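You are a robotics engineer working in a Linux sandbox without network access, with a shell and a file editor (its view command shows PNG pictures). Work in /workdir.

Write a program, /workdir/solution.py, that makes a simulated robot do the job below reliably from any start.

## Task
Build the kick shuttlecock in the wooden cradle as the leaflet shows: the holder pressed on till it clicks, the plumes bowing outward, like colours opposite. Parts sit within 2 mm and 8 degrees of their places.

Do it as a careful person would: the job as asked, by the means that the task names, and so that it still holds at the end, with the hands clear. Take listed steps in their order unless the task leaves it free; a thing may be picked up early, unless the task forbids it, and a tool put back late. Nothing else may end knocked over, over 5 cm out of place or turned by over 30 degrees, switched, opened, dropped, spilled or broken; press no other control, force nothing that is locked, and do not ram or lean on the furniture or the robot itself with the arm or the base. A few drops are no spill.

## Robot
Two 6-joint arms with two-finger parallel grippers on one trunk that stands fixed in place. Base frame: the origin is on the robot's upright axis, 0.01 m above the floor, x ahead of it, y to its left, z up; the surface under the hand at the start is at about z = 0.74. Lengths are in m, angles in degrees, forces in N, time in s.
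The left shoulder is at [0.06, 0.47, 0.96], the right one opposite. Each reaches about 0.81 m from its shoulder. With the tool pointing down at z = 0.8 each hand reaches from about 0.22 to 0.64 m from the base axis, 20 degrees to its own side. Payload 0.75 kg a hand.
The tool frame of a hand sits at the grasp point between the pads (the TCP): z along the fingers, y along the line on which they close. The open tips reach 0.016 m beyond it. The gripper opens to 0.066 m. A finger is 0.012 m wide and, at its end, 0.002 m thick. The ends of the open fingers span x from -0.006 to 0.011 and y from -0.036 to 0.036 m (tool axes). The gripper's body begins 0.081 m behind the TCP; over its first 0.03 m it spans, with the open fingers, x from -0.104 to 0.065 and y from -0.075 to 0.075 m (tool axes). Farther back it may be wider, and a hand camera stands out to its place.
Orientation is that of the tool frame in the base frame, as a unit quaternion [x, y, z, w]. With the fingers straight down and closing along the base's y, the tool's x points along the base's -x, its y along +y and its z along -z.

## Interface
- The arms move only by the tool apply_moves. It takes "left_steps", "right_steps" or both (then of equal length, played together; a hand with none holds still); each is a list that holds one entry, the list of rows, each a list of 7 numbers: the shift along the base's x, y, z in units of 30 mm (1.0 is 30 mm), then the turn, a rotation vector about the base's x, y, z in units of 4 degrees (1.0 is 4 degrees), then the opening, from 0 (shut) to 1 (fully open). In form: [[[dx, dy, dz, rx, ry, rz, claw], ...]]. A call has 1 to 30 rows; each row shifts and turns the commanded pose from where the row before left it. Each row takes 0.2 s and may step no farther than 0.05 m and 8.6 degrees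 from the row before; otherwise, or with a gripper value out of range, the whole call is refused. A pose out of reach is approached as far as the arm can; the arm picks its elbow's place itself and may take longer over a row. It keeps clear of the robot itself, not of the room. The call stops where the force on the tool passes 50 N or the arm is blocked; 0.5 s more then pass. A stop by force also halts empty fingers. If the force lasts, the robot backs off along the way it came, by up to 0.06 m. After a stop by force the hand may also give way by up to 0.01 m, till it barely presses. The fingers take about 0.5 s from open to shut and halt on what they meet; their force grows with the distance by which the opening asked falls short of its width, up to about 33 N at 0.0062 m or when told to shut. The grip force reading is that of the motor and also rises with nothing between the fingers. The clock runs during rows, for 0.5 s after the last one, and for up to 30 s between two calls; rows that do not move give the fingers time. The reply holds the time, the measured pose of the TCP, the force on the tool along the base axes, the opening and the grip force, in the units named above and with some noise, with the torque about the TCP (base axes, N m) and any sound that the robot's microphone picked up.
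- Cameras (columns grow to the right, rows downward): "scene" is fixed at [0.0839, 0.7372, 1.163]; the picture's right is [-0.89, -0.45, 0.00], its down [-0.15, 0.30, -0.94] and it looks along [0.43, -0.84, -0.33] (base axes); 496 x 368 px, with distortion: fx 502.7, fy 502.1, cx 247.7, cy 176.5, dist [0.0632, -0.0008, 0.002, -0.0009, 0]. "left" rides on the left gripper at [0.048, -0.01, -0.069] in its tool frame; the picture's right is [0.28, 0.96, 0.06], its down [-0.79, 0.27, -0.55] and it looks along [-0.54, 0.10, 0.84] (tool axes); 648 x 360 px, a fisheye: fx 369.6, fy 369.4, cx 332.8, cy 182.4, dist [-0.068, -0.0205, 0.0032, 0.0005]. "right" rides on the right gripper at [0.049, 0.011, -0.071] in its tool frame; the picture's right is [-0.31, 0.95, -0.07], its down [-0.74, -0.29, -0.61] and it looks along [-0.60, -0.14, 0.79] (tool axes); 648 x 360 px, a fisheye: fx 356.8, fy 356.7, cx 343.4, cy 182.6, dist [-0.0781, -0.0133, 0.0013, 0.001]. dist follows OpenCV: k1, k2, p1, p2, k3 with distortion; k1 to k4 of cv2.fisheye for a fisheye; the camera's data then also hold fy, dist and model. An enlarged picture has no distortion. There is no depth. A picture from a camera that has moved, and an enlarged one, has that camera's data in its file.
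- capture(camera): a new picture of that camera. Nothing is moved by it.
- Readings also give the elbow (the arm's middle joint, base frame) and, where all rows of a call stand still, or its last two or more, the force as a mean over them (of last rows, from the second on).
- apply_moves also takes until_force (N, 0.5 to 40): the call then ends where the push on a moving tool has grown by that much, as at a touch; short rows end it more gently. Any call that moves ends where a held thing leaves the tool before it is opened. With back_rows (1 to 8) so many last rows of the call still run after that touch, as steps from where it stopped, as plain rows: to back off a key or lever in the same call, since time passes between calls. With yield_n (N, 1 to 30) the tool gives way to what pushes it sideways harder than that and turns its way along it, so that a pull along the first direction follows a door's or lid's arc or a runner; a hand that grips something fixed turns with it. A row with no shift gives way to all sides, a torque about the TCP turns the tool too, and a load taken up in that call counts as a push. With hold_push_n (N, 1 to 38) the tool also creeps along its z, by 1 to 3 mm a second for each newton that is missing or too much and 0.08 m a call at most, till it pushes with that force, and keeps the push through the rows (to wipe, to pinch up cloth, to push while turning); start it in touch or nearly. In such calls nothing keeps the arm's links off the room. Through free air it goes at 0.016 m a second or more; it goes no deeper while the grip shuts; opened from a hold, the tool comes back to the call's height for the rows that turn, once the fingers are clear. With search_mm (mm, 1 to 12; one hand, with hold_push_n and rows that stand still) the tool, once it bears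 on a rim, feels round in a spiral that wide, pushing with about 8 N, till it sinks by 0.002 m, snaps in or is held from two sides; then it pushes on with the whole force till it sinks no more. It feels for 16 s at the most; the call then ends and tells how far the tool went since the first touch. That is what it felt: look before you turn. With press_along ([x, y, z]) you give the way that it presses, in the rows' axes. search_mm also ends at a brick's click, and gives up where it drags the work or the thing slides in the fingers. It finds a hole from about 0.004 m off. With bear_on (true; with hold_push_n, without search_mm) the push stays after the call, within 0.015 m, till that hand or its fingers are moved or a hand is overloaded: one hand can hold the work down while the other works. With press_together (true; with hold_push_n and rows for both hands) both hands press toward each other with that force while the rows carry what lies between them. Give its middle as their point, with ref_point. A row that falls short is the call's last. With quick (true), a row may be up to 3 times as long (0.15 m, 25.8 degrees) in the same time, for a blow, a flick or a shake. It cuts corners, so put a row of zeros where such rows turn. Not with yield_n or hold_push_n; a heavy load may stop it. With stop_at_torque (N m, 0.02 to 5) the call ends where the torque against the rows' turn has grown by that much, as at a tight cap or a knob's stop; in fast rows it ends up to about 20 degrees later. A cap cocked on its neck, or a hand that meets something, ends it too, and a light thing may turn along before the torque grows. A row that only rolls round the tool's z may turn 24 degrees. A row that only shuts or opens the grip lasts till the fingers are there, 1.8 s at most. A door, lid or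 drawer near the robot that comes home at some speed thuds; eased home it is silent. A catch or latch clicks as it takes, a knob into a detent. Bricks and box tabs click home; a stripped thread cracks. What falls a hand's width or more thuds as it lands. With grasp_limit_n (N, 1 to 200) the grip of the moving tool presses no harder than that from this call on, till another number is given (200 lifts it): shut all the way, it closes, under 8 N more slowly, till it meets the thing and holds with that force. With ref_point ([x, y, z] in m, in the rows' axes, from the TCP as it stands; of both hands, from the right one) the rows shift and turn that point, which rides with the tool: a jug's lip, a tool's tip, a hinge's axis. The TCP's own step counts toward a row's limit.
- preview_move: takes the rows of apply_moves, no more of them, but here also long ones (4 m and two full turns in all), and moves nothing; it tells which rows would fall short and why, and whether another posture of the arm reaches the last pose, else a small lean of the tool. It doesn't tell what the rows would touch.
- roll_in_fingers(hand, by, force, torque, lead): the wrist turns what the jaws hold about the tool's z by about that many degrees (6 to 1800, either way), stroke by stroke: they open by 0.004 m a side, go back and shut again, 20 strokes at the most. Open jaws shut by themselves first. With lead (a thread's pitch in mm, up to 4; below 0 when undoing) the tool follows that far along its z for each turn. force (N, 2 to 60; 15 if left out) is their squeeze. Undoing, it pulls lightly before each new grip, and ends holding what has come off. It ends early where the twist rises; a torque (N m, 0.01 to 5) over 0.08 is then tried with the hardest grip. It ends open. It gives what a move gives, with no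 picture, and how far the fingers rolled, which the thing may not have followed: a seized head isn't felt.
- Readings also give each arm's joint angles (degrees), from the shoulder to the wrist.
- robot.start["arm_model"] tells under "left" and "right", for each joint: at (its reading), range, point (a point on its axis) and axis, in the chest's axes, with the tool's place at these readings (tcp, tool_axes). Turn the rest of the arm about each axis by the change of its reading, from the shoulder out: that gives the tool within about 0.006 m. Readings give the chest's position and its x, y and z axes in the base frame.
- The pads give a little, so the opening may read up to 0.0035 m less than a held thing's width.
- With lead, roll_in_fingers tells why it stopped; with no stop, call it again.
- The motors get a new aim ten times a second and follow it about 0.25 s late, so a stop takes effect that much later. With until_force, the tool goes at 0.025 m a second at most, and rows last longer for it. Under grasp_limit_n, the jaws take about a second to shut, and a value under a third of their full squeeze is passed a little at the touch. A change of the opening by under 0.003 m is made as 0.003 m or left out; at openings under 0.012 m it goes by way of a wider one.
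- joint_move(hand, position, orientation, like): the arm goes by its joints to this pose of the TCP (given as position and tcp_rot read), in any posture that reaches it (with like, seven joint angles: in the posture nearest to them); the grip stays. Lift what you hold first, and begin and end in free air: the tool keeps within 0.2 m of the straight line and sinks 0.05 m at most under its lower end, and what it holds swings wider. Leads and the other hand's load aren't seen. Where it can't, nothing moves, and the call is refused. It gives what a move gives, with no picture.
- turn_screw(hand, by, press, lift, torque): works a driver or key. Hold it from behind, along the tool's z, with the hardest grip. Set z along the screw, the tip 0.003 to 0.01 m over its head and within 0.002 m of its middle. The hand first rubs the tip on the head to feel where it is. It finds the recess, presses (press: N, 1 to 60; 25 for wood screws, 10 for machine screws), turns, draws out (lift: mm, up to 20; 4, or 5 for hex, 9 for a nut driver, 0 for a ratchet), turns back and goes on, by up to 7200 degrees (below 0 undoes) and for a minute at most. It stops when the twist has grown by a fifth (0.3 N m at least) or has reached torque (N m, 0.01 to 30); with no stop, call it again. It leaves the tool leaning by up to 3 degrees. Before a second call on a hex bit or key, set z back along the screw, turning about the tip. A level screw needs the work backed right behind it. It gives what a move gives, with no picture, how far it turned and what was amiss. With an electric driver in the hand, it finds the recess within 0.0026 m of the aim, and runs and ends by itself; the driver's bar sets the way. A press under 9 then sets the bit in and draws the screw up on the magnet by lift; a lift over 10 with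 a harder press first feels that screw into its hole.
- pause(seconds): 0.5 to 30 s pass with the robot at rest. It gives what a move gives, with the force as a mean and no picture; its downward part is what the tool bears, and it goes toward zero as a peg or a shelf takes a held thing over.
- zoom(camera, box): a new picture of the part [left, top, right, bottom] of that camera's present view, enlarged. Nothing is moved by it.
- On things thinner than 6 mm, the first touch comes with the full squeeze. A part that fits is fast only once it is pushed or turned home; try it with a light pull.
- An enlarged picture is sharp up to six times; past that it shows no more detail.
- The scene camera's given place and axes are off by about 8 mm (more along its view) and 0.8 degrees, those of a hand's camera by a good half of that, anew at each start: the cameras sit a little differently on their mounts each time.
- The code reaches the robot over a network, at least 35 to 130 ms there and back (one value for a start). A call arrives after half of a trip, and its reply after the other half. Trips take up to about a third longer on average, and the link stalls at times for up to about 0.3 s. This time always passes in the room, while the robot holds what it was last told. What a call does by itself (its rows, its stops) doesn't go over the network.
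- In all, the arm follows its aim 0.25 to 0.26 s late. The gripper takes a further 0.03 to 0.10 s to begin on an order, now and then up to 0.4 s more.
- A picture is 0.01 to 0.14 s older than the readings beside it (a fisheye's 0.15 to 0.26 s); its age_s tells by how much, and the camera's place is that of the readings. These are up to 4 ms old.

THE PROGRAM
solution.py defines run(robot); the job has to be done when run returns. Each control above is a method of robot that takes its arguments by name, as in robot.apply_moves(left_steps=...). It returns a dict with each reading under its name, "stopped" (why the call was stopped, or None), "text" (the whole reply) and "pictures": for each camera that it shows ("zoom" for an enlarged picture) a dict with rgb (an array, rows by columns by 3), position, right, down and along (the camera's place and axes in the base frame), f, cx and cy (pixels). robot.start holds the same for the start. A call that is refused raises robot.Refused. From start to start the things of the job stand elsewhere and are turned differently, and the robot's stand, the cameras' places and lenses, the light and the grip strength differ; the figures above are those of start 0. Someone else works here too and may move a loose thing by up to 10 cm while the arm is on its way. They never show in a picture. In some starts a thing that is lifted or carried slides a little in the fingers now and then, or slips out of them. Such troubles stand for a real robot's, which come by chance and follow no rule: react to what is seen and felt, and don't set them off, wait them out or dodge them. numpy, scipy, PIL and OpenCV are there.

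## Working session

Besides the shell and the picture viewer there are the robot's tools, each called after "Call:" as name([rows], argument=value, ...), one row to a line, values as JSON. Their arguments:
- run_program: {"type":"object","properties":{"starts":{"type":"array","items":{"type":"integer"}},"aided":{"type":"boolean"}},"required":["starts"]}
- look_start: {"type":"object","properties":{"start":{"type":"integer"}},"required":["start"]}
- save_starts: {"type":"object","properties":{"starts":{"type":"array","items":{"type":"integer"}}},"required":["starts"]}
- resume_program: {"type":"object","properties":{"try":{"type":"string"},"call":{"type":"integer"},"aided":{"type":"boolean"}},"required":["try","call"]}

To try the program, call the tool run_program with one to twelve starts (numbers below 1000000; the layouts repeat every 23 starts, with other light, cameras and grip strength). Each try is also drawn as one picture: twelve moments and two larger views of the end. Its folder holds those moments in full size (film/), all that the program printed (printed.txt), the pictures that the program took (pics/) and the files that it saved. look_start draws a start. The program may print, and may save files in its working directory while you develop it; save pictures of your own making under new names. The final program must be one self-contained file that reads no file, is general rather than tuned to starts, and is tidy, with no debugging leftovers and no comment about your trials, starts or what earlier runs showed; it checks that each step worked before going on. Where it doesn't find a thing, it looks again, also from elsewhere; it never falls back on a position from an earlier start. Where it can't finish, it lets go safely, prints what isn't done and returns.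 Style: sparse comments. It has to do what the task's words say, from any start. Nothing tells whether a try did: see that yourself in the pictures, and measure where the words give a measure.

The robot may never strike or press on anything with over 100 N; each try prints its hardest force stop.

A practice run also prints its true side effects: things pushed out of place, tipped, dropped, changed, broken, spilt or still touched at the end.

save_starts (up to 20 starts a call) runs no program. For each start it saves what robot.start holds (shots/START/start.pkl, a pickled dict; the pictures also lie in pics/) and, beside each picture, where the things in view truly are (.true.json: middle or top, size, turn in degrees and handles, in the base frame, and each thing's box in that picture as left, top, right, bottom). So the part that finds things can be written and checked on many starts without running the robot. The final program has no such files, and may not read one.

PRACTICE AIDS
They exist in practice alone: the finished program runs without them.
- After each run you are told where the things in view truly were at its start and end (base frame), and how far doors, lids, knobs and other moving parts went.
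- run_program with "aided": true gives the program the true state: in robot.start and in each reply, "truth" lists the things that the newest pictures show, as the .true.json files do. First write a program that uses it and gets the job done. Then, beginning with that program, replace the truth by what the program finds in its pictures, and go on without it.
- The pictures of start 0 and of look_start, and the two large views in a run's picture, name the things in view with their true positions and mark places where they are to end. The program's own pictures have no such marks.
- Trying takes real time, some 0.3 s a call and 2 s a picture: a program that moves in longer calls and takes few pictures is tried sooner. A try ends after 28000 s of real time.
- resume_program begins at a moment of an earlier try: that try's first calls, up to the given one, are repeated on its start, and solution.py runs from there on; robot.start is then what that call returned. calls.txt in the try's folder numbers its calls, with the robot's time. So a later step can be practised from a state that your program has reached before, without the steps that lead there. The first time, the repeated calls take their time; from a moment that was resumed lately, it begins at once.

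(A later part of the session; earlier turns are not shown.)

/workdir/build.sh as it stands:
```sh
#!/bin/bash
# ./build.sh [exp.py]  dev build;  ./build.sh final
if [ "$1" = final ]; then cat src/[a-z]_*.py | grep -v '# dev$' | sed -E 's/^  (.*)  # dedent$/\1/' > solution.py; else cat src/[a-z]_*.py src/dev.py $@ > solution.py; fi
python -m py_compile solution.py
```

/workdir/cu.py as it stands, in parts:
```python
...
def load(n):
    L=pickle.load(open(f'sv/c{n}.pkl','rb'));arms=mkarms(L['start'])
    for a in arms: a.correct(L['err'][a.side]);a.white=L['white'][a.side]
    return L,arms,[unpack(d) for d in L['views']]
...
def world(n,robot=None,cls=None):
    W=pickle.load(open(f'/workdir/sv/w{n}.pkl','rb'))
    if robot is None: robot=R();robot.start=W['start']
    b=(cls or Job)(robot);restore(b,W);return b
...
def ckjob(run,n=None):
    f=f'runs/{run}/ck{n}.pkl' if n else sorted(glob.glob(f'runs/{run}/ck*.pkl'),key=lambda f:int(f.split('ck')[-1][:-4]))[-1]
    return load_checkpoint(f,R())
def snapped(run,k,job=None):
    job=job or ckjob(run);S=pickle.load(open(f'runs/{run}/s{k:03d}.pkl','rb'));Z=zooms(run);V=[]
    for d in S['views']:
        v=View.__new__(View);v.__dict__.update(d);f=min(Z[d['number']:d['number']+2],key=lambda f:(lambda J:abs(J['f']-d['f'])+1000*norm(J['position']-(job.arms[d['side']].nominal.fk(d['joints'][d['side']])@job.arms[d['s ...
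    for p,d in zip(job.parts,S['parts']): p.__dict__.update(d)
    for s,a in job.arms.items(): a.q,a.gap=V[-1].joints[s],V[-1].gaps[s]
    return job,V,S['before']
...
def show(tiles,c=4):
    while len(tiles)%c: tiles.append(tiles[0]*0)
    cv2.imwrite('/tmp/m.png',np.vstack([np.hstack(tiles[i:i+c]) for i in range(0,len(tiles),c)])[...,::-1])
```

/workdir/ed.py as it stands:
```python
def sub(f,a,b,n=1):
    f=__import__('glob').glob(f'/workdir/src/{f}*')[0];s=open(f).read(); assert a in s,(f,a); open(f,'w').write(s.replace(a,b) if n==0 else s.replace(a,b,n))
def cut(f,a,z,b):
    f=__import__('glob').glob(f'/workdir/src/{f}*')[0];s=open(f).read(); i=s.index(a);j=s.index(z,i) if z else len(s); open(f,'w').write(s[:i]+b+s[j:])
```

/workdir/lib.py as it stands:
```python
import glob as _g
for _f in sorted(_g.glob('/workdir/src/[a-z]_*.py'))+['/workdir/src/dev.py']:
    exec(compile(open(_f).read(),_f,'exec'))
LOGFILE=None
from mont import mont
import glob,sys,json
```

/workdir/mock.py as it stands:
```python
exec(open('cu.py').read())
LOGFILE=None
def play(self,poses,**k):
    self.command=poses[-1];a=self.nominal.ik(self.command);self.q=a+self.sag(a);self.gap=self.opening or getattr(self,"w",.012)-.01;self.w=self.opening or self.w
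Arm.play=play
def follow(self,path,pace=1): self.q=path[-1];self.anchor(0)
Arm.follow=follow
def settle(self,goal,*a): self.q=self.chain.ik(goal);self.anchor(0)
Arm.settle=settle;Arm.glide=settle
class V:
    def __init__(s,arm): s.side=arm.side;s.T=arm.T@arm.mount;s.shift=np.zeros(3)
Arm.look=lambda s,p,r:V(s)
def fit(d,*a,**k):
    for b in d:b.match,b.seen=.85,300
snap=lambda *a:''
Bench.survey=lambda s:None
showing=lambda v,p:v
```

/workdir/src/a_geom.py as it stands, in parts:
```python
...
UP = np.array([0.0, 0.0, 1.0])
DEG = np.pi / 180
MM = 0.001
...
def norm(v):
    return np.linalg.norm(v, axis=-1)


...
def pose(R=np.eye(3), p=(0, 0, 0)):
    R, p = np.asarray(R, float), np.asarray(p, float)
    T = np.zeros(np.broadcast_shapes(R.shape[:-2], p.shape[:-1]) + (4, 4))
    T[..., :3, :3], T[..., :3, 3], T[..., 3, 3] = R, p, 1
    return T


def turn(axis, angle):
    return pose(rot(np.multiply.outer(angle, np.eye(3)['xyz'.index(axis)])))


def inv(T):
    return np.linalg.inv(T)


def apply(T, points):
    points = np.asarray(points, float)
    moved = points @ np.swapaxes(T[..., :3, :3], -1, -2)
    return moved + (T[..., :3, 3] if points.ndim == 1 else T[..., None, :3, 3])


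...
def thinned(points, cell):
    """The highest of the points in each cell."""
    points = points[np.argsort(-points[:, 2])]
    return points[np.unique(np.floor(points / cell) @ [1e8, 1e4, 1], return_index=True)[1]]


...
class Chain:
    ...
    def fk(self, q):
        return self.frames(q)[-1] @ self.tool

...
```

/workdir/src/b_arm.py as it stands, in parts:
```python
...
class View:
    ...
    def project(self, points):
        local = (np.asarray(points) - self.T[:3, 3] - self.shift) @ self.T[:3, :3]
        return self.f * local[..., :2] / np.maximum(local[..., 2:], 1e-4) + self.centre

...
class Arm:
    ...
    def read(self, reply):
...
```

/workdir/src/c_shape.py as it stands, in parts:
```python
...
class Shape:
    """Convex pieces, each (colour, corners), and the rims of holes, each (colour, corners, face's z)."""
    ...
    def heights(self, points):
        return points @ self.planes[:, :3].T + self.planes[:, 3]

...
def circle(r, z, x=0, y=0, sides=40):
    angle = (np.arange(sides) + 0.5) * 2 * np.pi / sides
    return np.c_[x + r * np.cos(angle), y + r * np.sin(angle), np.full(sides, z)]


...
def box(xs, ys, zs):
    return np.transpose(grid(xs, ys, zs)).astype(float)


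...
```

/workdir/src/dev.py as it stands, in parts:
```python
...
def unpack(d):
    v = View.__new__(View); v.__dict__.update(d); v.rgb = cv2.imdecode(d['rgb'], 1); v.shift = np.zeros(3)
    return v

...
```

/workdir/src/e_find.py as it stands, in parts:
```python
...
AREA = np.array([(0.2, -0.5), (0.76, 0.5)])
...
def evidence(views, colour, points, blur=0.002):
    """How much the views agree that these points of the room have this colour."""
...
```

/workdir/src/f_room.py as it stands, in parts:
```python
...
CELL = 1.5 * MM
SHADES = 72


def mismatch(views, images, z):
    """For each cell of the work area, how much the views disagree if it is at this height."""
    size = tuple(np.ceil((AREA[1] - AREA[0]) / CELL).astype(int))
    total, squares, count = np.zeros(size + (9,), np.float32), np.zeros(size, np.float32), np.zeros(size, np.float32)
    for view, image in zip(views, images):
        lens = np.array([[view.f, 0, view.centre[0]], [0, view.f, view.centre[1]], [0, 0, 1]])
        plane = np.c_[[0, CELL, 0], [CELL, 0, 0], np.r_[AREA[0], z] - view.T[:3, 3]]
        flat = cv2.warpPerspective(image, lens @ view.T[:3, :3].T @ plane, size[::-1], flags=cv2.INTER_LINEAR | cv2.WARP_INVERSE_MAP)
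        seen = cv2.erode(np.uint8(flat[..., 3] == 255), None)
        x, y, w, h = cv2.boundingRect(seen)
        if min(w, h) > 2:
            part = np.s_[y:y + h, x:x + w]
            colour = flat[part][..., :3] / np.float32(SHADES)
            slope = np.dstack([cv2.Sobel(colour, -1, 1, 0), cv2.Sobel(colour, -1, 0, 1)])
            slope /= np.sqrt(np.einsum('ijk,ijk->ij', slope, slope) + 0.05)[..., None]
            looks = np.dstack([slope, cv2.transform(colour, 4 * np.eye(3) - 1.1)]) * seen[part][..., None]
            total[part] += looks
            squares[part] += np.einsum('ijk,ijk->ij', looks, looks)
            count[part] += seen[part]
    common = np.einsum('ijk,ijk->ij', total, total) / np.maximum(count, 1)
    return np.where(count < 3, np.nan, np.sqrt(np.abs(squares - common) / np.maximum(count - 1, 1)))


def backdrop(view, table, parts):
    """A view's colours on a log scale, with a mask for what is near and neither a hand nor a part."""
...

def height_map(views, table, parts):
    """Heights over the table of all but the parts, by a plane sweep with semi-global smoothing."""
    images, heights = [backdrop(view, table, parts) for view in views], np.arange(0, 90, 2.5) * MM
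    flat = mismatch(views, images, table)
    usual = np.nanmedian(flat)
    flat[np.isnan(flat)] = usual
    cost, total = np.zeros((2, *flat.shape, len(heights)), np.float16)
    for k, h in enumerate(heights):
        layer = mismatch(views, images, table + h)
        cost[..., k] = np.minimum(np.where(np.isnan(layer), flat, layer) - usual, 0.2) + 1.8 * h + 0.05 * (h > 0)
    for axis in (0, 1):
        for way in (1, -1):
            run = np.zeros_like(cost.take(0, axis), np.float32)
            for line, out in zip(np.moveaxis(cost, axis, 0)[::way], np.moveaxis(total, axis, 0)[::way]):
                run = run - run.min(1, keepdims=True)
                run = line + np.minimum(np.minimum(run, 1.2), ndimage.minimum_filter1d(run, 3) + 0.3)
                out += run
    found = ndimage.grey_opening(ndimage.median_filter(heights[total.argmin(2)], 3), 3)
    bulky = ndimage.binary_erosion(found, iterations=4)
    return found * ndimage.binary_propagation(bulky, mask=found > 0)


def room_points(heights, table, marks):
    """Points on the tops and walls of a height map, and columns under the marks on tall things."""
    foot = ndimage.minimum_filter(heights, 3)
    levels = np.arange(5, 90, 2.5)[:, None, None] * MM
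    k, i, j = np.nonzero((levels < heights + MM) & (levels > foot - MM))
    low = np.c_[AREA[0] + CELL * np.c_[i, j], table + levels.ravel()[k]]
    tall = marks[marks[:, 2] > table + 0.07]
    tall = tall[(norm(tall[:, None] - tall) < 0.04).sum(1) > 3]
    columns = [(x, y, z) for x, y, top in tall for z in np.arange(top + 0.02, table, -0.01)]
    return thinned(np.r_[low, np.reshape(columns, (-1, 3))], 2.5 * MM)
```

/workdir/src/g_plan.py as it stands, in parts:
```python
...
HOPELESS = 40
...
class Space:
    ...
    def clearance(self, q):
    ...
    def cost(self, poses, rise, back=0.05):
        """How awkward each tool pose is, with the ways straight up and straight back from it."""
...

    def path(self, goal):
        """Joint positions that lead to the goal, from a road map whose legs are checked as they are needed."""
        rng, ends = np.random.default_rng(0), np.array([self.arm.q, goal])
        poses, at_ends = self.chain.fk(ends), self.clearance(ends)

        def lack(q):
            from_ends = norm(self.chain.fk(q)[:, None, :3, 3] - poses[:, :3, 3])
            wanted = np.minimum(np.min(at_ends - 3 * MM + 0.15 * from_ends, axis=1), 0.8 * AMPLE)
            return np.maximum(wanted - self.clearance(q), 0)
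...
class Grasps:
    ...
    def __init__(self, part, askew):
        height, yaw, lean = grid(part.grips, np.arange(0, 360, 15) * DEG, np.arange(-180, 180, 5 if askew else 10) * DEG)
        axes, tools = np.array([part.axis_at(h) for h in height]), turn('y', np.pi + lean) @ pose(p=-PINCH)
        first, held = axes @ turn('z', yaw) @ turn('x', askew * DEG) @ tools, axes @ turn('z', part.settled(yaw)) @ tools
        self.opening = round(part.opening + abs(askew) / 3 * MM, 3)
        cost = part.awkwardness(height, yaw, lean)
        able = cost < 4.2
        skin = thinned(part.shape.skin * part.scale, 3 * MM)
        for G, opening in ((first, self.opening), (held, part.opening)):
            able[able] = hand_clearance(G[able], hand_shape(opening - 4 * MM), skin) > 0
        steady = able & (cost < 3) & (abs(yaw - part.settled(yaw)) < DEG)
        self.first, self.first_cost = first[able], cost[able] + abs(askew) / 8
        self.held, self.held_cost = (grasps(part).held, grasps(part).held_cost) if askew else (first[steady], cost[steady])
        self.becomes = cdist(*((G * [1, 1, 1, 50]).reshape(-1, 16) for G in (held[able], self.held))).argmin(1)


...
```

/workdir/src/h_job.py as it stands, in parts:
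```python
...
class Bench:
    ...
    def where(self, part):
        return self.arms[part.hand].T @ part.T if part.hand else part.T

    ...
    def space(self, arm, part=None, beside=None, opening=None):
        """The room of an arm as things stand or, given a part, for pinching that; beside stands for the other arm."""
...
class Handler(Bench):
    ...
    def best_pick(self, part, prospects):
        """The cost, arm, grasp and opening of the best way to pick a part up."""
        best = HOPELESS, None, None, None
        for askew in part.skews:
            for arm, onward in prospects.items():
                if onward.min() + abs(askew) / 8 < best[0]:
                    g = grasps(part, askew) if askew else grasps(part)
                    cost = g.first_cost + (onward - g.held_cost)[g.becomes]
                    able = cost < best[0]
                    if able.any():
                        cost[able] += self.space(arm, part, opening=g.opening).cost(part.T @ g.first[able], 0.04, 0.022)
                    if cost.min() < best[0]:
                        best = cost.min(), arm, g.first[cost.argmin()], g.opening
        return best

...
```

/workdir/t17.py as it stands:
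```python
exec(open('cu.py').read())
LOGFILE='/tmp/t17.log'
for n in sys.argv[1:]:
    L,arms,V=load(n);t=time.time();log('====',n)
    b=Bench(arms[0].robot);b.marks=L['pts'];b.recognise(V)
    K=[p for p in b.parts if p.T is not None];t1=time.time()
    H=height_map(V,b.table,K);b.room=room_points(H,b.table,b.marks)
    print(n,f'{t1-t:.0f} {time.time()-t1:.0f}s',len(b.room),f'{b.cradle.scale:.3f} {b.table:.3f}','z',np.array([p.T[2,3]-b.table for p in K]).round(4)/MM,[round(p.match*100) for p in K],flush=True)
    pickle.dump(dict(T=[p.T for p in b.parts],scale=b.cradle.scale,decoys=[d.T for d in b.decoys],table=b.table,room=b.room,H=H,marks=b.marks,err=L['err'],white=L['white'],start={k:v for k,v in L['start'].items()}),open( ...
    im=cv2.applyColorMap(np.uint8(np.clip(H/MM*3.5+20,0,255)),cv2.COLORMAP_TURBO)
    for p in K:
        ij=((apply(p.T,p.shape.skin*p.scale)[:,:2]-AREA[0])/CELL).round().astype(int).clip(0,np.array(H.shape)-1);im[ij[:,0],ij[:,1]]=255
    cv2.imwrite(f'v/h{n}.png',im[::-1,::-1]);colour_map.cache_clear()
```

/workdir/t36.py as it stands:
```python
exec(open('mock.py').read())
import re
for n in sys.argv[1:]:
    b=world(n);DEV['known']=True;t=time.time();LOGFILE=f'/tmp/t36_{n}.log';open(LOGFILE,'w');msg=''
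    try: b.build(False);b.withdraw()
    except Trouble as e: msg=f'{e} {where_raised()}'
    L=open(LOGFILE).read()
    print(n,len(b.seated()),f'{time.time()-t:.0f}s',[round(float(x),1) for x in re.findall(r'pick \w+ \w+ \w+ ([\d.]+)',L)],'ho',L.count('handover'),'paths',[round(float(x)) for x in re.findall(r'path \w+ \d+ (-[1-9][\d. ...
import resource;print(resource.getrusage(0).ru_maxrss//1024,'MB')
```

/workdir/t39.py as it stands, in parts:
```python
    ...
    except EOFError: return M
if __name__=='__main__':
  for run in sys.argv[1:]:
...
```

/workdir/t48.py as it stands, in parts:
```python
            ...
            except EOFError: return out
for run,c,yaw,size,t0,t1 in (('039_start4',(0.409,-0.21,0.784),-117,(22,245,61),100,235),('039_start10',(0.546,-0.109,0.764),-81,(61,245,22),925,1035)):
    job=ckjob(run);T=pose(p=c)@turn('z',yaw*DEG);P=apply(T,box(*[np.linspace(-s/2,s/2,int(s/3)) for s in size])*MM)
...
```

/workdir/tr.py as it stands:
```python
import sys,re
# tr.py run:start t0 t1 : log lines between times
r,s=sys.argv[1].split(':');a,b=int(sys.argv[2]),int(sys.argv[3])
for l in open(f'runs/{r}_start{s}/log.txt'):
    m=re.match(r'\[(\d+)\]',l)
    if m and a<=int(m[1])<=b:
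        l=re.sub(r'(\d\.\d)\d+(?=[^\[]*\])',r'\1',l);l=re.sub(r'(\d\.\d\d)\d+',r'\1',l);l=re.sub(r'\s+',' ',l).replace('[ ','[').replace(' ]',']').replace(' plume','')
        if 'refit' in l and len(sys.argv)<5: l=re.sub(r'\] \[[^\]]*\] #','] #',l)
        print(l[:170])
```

View /tmp/m.png

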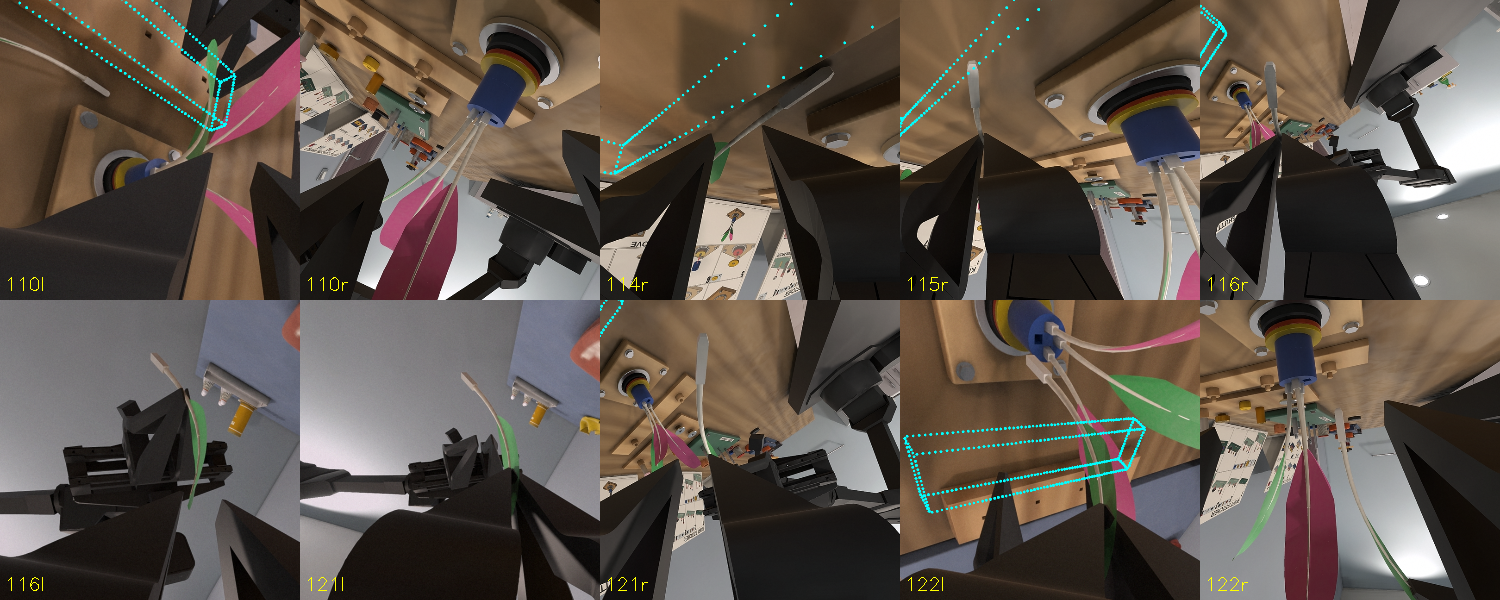

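```bash
cd /workdir; cat > t49.py <<'E'
exec(open('cu.py').read())
run='039_start10';job=ckjob(run);tiles=[]
T=pose(p=(0.546,-0.109,0.766))@turn('z',-81*DEG);B=Shape([('wood',box((-30.5,30.5),(-122,122),(-11,11)))],spacing=8)
for k in (115,116,121):
    _,V,_=snapped(run,k,job)
    for v in V[-2:]:
      if v.side=='right':
        im=v.rgb.copy()
        for q in v.project(apply(T,B.points)): cv2.circle(im,tuple(int(x) for x in q.clip(-1e5,1e5)),1,(0,255,255),-1)
        s=350 if k==115 else 200
        im=cv2.resize(im[:s,:s],(400,400));cv2.putText(im,f'{k}{v.side[0]}',(4,390),0,.6,(255,255,0));tiles.append(im)
show(tiles,3)
j=ckjob(run,568);j,V,_=snapped(run,115,j);a=j.arms['right'];print(a.q/DEG)
sp=j.space(a);P=sp.path(np.radians([20.9,18.0,99.2,58.8,67.7,-75.1]));print(P/DEG)
q=np.concatenate([np.linspace(x,y,8) for x,y in zip([a.q,*P],P)]);print(sp.clearance(q)/MM);print(apply(a.chain.fk(q),sp.load)[...,2].min(1)/MM-j.table/MM)
E
OMP_NUM_THREADS=1 python t49.py
```

```text
[ 35.84  55.89  54.62  19.65  42.85 -44.61]
[[ 30.2   45.02  70.22  25.67  40.67 -55.16]
 [ 32.4   34.3   63.93  17.87  55.54 -43.15]
 [ 20.9   18.    99.2   58.8   67.7  -75.1 ]]
[-1.76  0.88  5.83 10.95 16.22 20.   20.   20.   20.   20.   20.   20.   20.   20.   20.   20.   20.   20.   20.   20.   20.   20.   20.   20.  ]
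[ 32.45  36.68  40.84  44.95  48.98  52.94  56.82  60.61  60.61  79.4   98.11 116.75 135.29 153.73 172.06 190.26 190.26 184.84 182.67 181.63 182.01 184.17 187.97 193.2 ]
```

View /tmp/m.png

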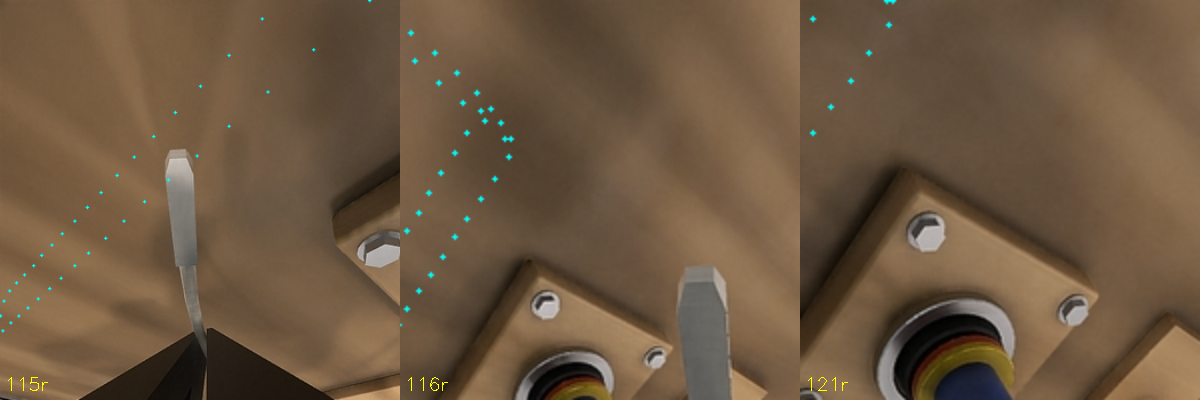

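```bash
cd /workdir; cat > t50.py <<'E'
exec(open('cu.py').read())
run='039_start4';job=ckjob(run,50);V=[unpack(d) for d in pickle.load(open(f'runs/{run}/views1.pkl','rb'))]
c=np.array([0.409,-0.21,0.80]);tiles=[]
for v in V:
    uv=v.project(c)
    if np.all(abs(uv-v.size/2)<v.size/2):
        k=200/(0.3*v.f/norm(v.T[:3,3]-c));im=cv2.warpAffine(v.rgb,np.array([[k,0,100-k*uv[0]],[0,k,100-k*uv[1]]]),(200,200),flags=cv2.INTER_AREA);tiles.append(im)
tiles=tiles[::2][:7]
I=[backdrop(v,job.table,job.parts) for v in V];m0=mismatch(V,I,job.table);u=np.nanmedian(m0);print(u)
i,j=((c[:2]-AREA[0])/CELL).astype(int)
for h in (0,20,40,55,60,65,80):
    m=mismatch(V,I,job.table+h*MM)[i-100:i+100,j-100:j+100][::-1,::-1]
    tiles.append(cv2.applyColorMap(np.uint8(np.clip(np.nan_to_num(m)*200,0,255)),cv2.COLORMAP_TURBO)[...,::-1])
show(tiles,7)
E
OMP_NUM_THREADS=1 python t50.py
```

```text
0.43271
```

View /tmp/m.png

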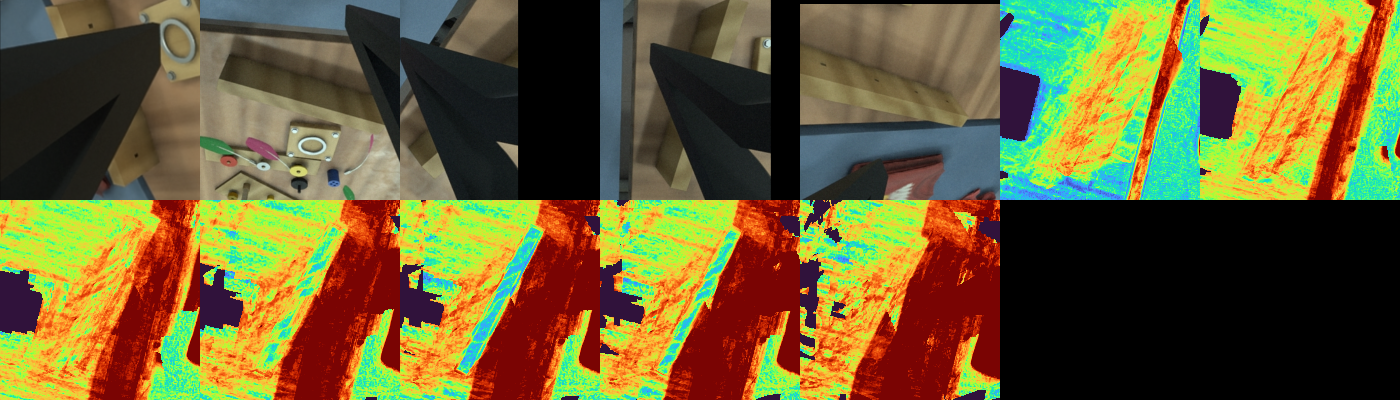

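```bash
cd /workdir; cat > t51.py <<'E'
exec(open('cu.py').read())
src=open('src/f_room.py').read().replace("    return np.where(count < 3, np.nan, np.sqrt(","    mismatch.count=count;mismatch.edge=np.einsum('ijk,ijk->ij',total[...,:6],total[...,:6])\n    return np.where(count < 3, np.nan, np.sqrt(");exec(src)
for n in sys.argv[1:]:
    L,arms,V=load(n);b=world(n);I=[backdrop(v,b.table,b.parts) for v in V];M,C,E=[],[],[]
    for h in np.arange(0,90,2.5)*MM: M.append(np.float16(mismatch(V,I,b.table+h)));C.append(np.uint8(mismatch.count));E.append(np.float16(mismatch.edge))
    np.savez(f'/tmp/vol{n}.npz',M=np.dstack(M),C=np.dstack(C),E=np.dstack(E))
E
export OMP_NUM_THREADS=1; python t51.py 0 1 2 3 4 5 6 7 8 9 & python t51.py 10 12 13 14 15 16 17 18 19; wait; ls shots | head -30 | tr '\n' ' '; python - <<'E'
import pickle,glob,json
names={}
for n in [*range(11),*range(12,20)]:
    tr=list(pickle.load(open(f'sv/w{n}.pkl','rb'))['start'].get('truth',[]))
    b=[t for t in tr if t['name']=='feather block']
    print(n,[(t['tilt'],round(t['foot_top_z'][1]-t['foot_top_z'][0],3)) for t in b],end=' ')
    for t in tr: names[t['name']]=t['size']
print(names)
E
```

```text
0 1 10 12 13 14 15 16 17 18 19 2 23 24 27 3 31 4 46 47 5 6 7 8 9 0 [(0, 0.021)] 1 [(0, 0.021)] 2 [(0, 0.021)] 3 [(0, 0.022)] 4 [(90, 0.061)] 5 [(0, 0.023)] 6 [(0, 0.023)] 7 [(0, 0.022)] 8 [(90, 0.06)] 9 [] 10 [(0, 0.022)] 12 [(0, 0.024)] 13 [] 14 [(0, 0.022)] 15 [(0, 0.023)] 16 [(0, 0.022)] 17 [(0, 0.023)] 18 [(180, 0.021)] 19 [] {'rubber foot': [0.037, 0.037, 0.026], 'steel washer': [0.027, 0.027, 0.002], 'red disc': [0.035, 0.035, 0.003], 'yellow disc': [0.035, 0.035, 0.003], 'pink plume': [0.046, 0.024, 0.124], 'green plume': [0.046, 0.024, 0.124], 'feather holder': [0.023, 0.023, 0.025], 'peg board': [0.053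, 0.234, 0.023], 'feather block': [0.056, 0.223, 0.02], 'tension disc': [0.026, 0.026, 0.004], 'tension buffer': [0.019, 0.019, 0.012], 'brass pillar': [0.016, 0.016, 0.032], 'parts board': [0.116, 0.206, 0.023], 'thread guide': [0.017, 0.017, 0.054], 'folded red t-shirt': [0.189, 0.229, 0.021]}
```

```bash
cd /workdir; cat > t52.py <<'E'
exec(open('cu.py').read())
NS=[*range(11),*range(12,20)];heights=np.arange(0,90,2.5)*MM
def sgm(cost,P1,P2):
    total=np.zeros_like(cost)
    for axis in (0,1):
        for way in (1,-1):
            run=np.zeros_like(cost.take(0,axis))
            for line,out in zip(np.moveaxis(cost,axis,0)[::way],np.moveaxis(total,axis,0)[::way]):
                run=run-run.min(1,keepdims=True);run=line+np.minimum(np.minimum(run,P2),ndimage.minimum_filter1d(run,3)+P1);out+=run
    f=ndimage.grey_opening(ndimage.median_filter(heights[total.argmin(2)],3),3)
    return f*ndimage.binary_propagation(ndimage.binary_erosion(f,iterations=4),mask=f>0)
def hm(n,cap=.2,k=1.8,c0=.05,P1=.3,P2=1.2,g=None,few=0):
    D=np.load(f'/tmp/vol{n}.npz');M=np.float32(D['M']);C=np.float32(D['C']);u=np.nanmedian(M[...,0])
    c=np.minimum(M-u+few/np.maximum(C-2,1)*np.float32(heights>0),cap)
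    c=np.where(np.isnan(c),np.nan_to_num(c[...,:1]),c)
    if g: c=c*g(C[...,:1])
    return sgm(c+np.float32(k*heights+c0*(heights>0)),P1,P2)
def pic(n,H):
    W=pickle.load(open(f'sv/w{n}.pkl','rb'))
    im=cv2.applyColorMap(np.uint8(np.clip(H*3000+20,0,255)),cv2.COLORMAP_TURBO)
    for T in W['T']: i,j=((T[:2,3]-AREA[0])/CELL).astype(int);cv2.circle(im,(int(j),int(i)),9 if T is W['T'][0] else 3,(255,255,255),-1)
    im=cv2.resize(im[::-1,::-1,::-1],None,fx=.47,fy=.47,interpolation=cv2.INTER_AREA);cv2.putText(im,str(n),(2,170),0,.5,(255,255,255));im[-1]=im[:,-1]=0
    return im
if __name__=='__main__' and len(sys.argv)>1:
    kw=eval(f'dict({sys.argv[1]})');show([pic(n,hm(n,**kw)) for n in NS],5)
E
export OMP_NUM_THREADS=1; python t52.py ""; cp /tmp/m.png /tmp/m1.png;  python t52.py "cap=.25,k=1.0,c0=.04,P1=.2,P2=.7,few=.12"
```

```text
(no output)
```

View /tmp/m1.png

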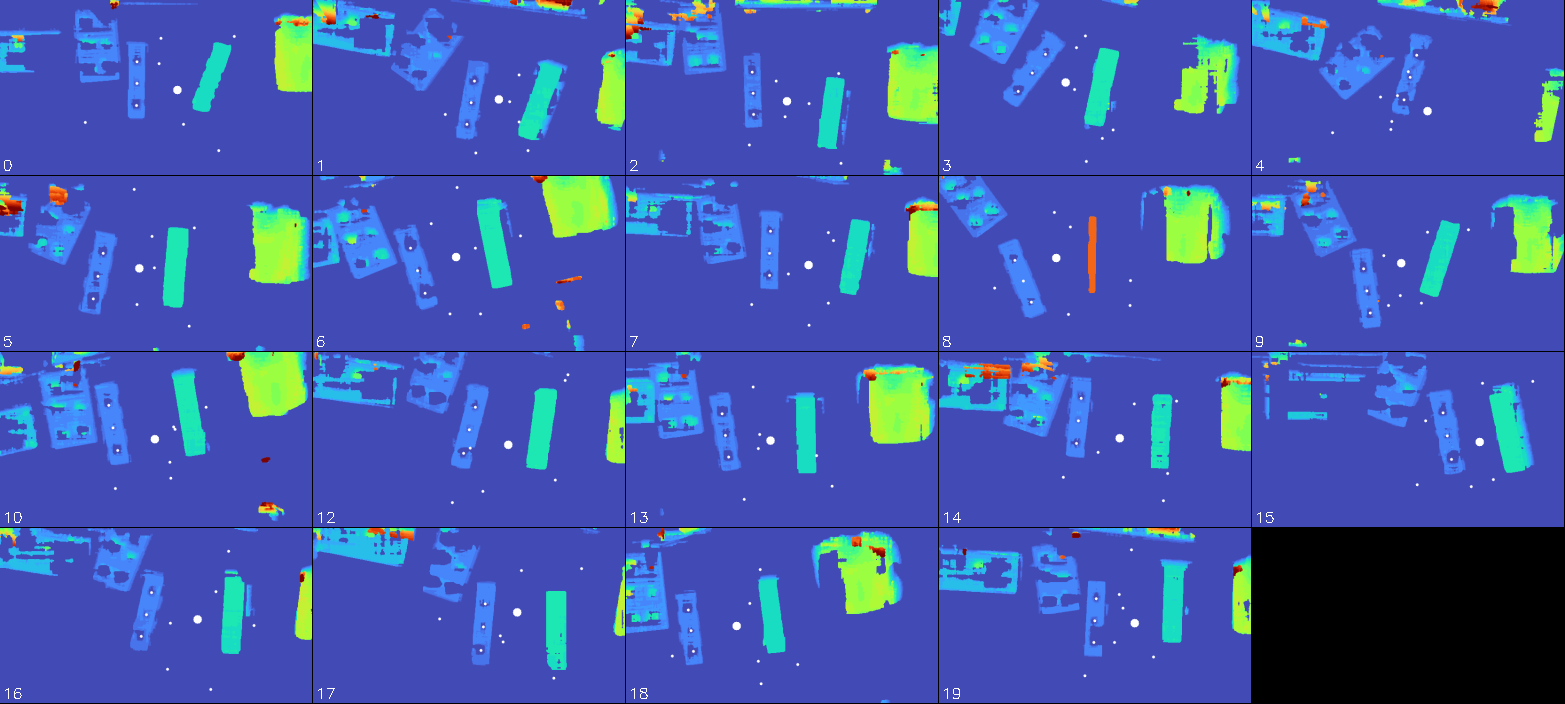

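View /tmp/m.png

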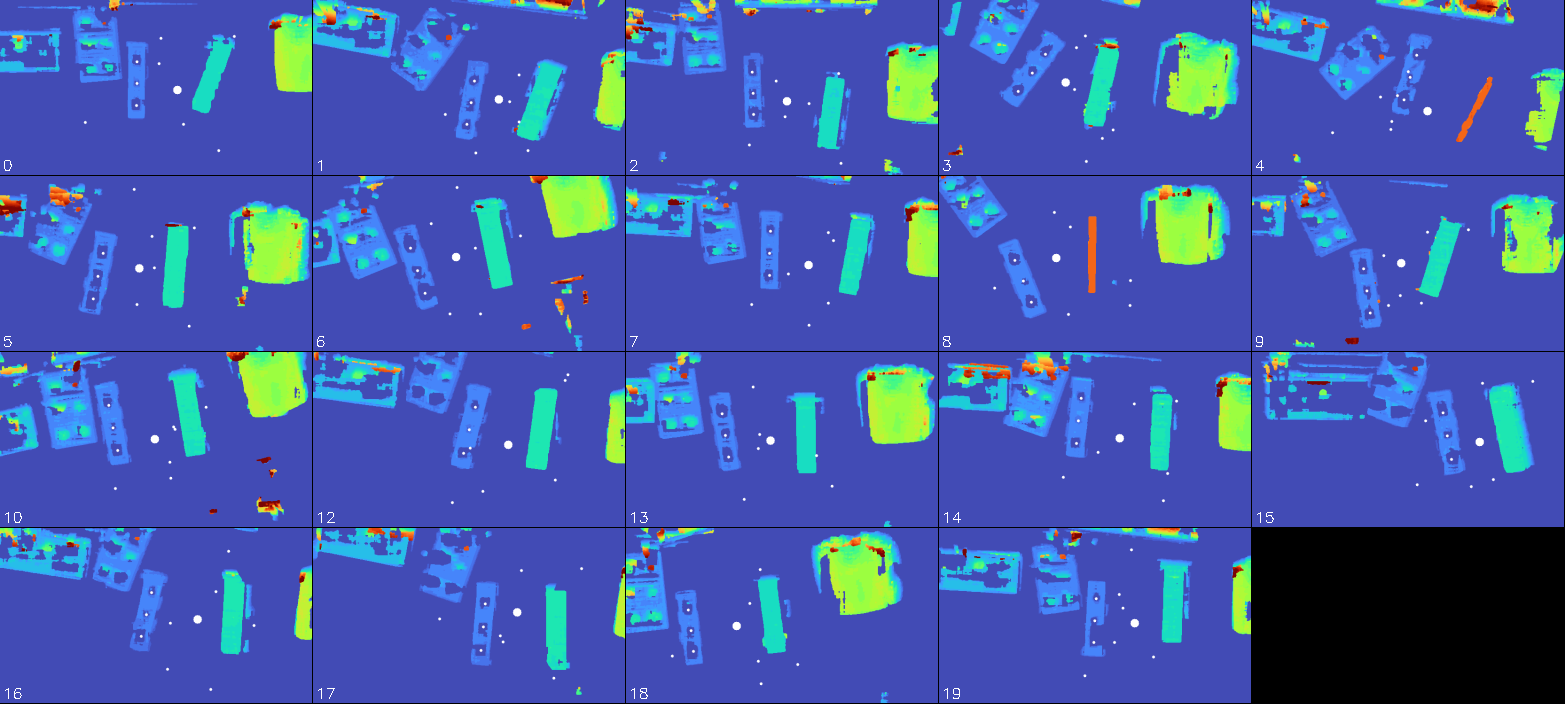

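```bash
cd /workdir; cat > t53.py <<'E'
import sys;A=sys.argv[1:];sys.argv=sys.argv[:1]
exec(open('t52.py').read())
tiles=[]
for n in NS:
    H=hm(n);f=float(A[0]);L=hm(n,k=1.8*f,c0=.05*f,P1=.3*f,P2=1.2*f);H0=H.copy();big=[]
    for h in heights[8:]:
        lab=ndimage.label(abs(L-h)<3*MM)[0];area=np.bincount(lab.ravel())[lab]*(lab>0)
        H=np.where(area>int(A[1]),np.maximum(H,L),H)
        if n in (4,8) and abs(h-.06)<1e-4: print(n,area.max())
    tiles.append(pic(n,np.where(H-H0>.006,H,np.minimum(H0,.005))))
show(tiles,5)
E
OMP_NUM_THREADS=1 python t53.py 0.33 700
```

```text
4 2335
8 2986
```

View /tmp/m.png

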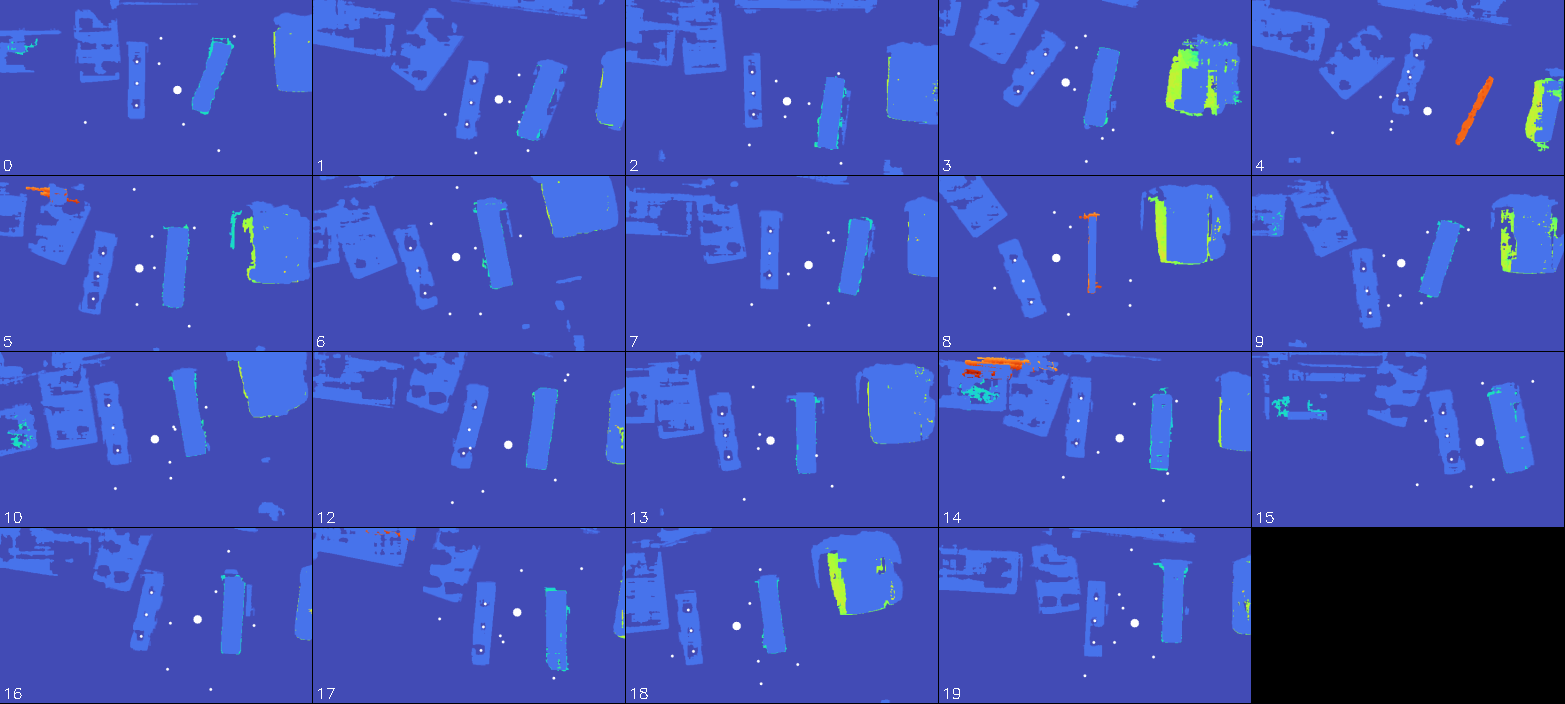

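```bash
cd /workdir; cat > /tmp/e.py <<'E'
from ed import *
sub('f_','SHADES = 72\n','HEIGHTS = np.arange(0, 90, 2.5) * MM\nSHADES = 72\n')
cut('f_','def height_map','def room_points','''def smoothed(cost, caution):
    """Semi-global choice of a height for each cell; caution counts against height and against steps."""
    total, prior = np.zeros_like(cost), 1.8 * HEIGHTS + 0.05 * (HEIGHTS > 0)
    for axis in (0, 1):
        for way in (1, -1):
            run = np.zeros_like(cost.take(0, axis), float)
            for line, out in zip(np.moveaxis(cost, axis, 0)[::way], np.moveaxis(total, axis, 0)[::way]):
                run = run - run.min(1, keepdims=True)
                run = line / caution + prior + np.minimum(np.minimum(run, 1.2), ndimage.minimum_filter1d(run, 3) + 0.3)
                out += run
    return ndimage.grey_opening(ndimage.median_filter(HEIGHTS[total.argmin(2)], 3), 3)


def height_map(views, table, parts):
    """Heights over the table of all but the parts, by a plane sweep; large level tops need less evidence."""
    images = [backdrop(view, table, parts) for view in views]
    flat = mismatch(views, images, table)
    usual = np.nanmedian(flat)
    flat[np.isnan(flat)] = usual
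    cost = np.zeros(flat.shape + HEIGHTS.shape, np.float16)
    for k, height in enumerate(HEIGHTS):
        layer = mismatch(views, images, table + height)
        cost[..., k] = np.minimum(np.where(np.isnan(layer), flat, layer) - usual, 0.2)
    found, bold = smoothed(cost, 1), smoothed(cost, 1 / 3)
    found *= ndimage.binary_propagation(ndimage.binary_erosion(found, iterations=4), mask=found > 0)
    for height in HEIGHTS[HEIGHTS > 0.03]:
        tops = ndimage.label(ndimage.binary_opening(abs(bold - height) < 3 * MM, iterations=2))[0]
        found[(tops > 0) & (np.bincount(tops.ravel())[tops] > 600)] = height
    return found


''')
sub('f_','levels = np.arange(5, 90, 2.5)[:, None, None] * MM','levels = HEIGHTS[2:, None, None]')
sub('g_','''        self.first, self.first_cost = first[able], cost[able] + abs(askew) / 8
''','''        self.first, self.first_cost, self.swing = first[able], cost[able] + abs(askew) / 8, first[able] @ inv(held[able])
''')
sub('g_','''    def path(self, goal):''','''    def shove(self, start, ends):
        """How far things would be pushed aside by points that go from the start to each of the ends."""
        shares = np.linspace(0.1, 1, 12)[:, None, None]
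        hits = cKDTree(self.points).query(start + shares[..., None] * (ends - start) + 5 * MM * UP, distance_upper_bound=3 * MM)[0] < 1
        return np.max(hits * (1.1 - shares) * norm((ends - start)[..., :2]), axis=(0, 2))

    def path(self, goal):''')
sub('h_','''                    able = cost < best[0]
                    if able.any():
                        cost[able] += self.space(arm, part, opening=g.opening).cost(part.T @ g.first[able], 0.04, 0.022)
''','''                    able, space = cost < best[0], self.space(arm, part, opening=g.opening)
                    if able.any():
                        cost[able] += space.cost(part.T @ g.first[able], 0.04, 0.022)
                        able = cost < best[0]
                        cost[able] += space.shove(apply(part.T, skin), apply(part.T @ g.swing[able], skin)) / (3 * MM)
''')
sub('h_','''        best = HOPELESS, None, None, None
''','''        best, skin = (HOPELESS, None, None, None), thinned(part.shape.skin * part.scale, 8 * MM)
''')
E
PYTHONPATH=. python /tmp/e.py; ./build.sh; export OMP_NUM_THREADS=1; python t17.py 4; python t36.py 10 & python t36.py 4 13; wait; grep pick /tmp/t36_10.log | tail -3;  python tr.py 039:17 0 9999 | tail -9; python tr.py 039:18 0 9999 | grep -m1 -B22 -A8 TROUBLE
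```

```text
4 26 8s 48957 1.027 0.754 z [ 0.   0.1 -0.6 17.8 17.9 10.4  2.7  2.2 10.5 17.6] [70, 83, 83, 83, 82, 79, 77, 80, 77, 85]
4 9 51s [0.4, 1.1, 1.7, 0.8, 0.4, 1.0, 3.9, 3.4, 6.2] ho 3 paths [] 
10 9 68s [0.4, 0.8, 0.7, 0.9, 0.5, 0.8, 4.7, 5.8, 16.5] ho 4 paths [-1, -1] 
163 MB
13 9 110s [1.4, 0.8, 0.7, 0.8, 0.4, 0.5, 2.8, 5.7, 13.6] ho 3 paths [-3] 
183 MB
[26] pick pink plume right 4.719 0.013 [ 1.83 -0.   44.75] [ 0.19  0.7  -0.69] [ 20.66  46.07  89.59  71.14  40.23 150.  ]
[54] pick green plume right 5.788 0.013 [ 0.23  0.   29.5 ] [ 0.04  0.72 -0.69] [ 32.25  57.13  63.84  55.29  46.4  -67.75]
[65] pick green plume right 16.453 0.028 [ 1.83  0.   44.75] [ 0.27  0.43 -0.86] [ 37.14  58.53  54.82  14.63  41.2  -37.4 ]
[1581] CHECKPOINT 667 done green 
[1582] path right 21 -0.0 [20. 20.] 
[1643] stack #147 
[1643] green 0.79 343.4 [-0.6 0.7 0.7 4.2 4.0 0.4] 
[1643] green 0.77 297.70 [0.6 -0.2 1.0 0.3 -4.3 -0.1] 
[1643] pink 0.75 416.70 [0.3 -0.5 0.9 -4.4 -2.3 -0.6] 
[1643] pink 0.72 285.78 [0.2 0.7 0.9 4.2 -3.6 0.8] 
[1643] feather holder 0.73 176.14 [-1.1 0.3 0.9 2.0 -2.0 3.0] 
[1648] CHECKPOINT 717 survey 2 of 22 views 
[1315] off [0.2 0.1 21.1 -0.0 -0.0 1.4] [-3.9 5.1 0.7] [17.8 -0.8 87.1] 
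[1316] path right 11 -0.0 [20. 18.3] 
[1321] refit green 0.79 504 0 [0.6 0.6 0.7 0.7] #128 
[1321] off [0.3 0.1 21.1 -0.0 -0.0 1.1] [-3.9 5.1 0.7] [17.8 -0.8 87.2] 
[1328] refit green 0.78 503 0 [0.6 0.6 0.7 0.7] #129 
[1328] off [0.2 1.1 16.0 -0.5 -0.1 1.5] [-1.7 2.5 2.1] [17.8 -0.6 87.3] 
[1332] refit green 0.78 502 0 [0.6 0.6 0.7 0.7] #130 
[1332] off [0.0 0.2 16. -0.6 -0.2 1.4] [-0.2 -0.1 0.6] [17.7 -0.6 87.2] 
[1336] refit green 0.75 300 0 [0.6 0.6 0.7 0.7] #131 
[1336] off [0.1 -0.5 10.4 -0.4 0.0 0.7] [-2.5 3.6 1.1] [17.9 -0.7 87.3] 
[1373] refit green 0.75 344 0 [0.6 0.6 0.7 0.6] #132 
[1373] off [0.5 0.3 -0.1 3.6 -3.9 -0.7] 
[1373] CHECKPOINT 640 done green 
[1436] stack #133 
[1436] green 0.76 361.32 [0.6 0.5 0.4 4.0 -4.3 -0.7] 
[1436] green 0.79 441.35 [-0.6 0.4 0.8 4.1 4.1 -1.0] 
[1436] pink 0.80 488.58 [-0.3 0.5 0.5 4.0 3.4 -0.0] 
[1436] pink 0.72 271.39 [0.1 -1. 0.4 -4.5 -3.5 -1.1] 
[1436] feather holder 0.61 278.96 [1.4 1.6 -0.3 -1.5 0.8 0.9] 
[1436] yellow disc 0.75 136.02 [0.7 1.6 -0.5 -1.0 0.5 0.0] 
[1449] feather holder [0.6 0.1 0.0 0.] 
[1456] CHECKPOINT 688 survey 2 of 22 views 
[1456] TROUBLE the feather holder has not stayed in its place build 
[1516] stack #134 
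[1516] green 0.76 350.62 [0.2 0.8 0.5 3.6 -4.1 -4.9] 
[1516] green 0.81 532.03 [-1.0 0.1 1.0 4.2 4.0 -4.8] 
[1516] pink 0.8 416.92 [-1.0 0.5 0.4 4.0 3.4 -4.1] 
[1516] pink 0.76 292.83 [0.3 -0.9 0.9 -4.6 -3.6 -4.9] 
[1516] yellow disc 0.68 143.66 [0.7 1.7 -0.5 -1.0 0.5 0.0] 
[1542] feather holder [0.6 0.1 0.0 0.] 
[1547] CHECKPOINT 730 survey 3 of 20 views 
```

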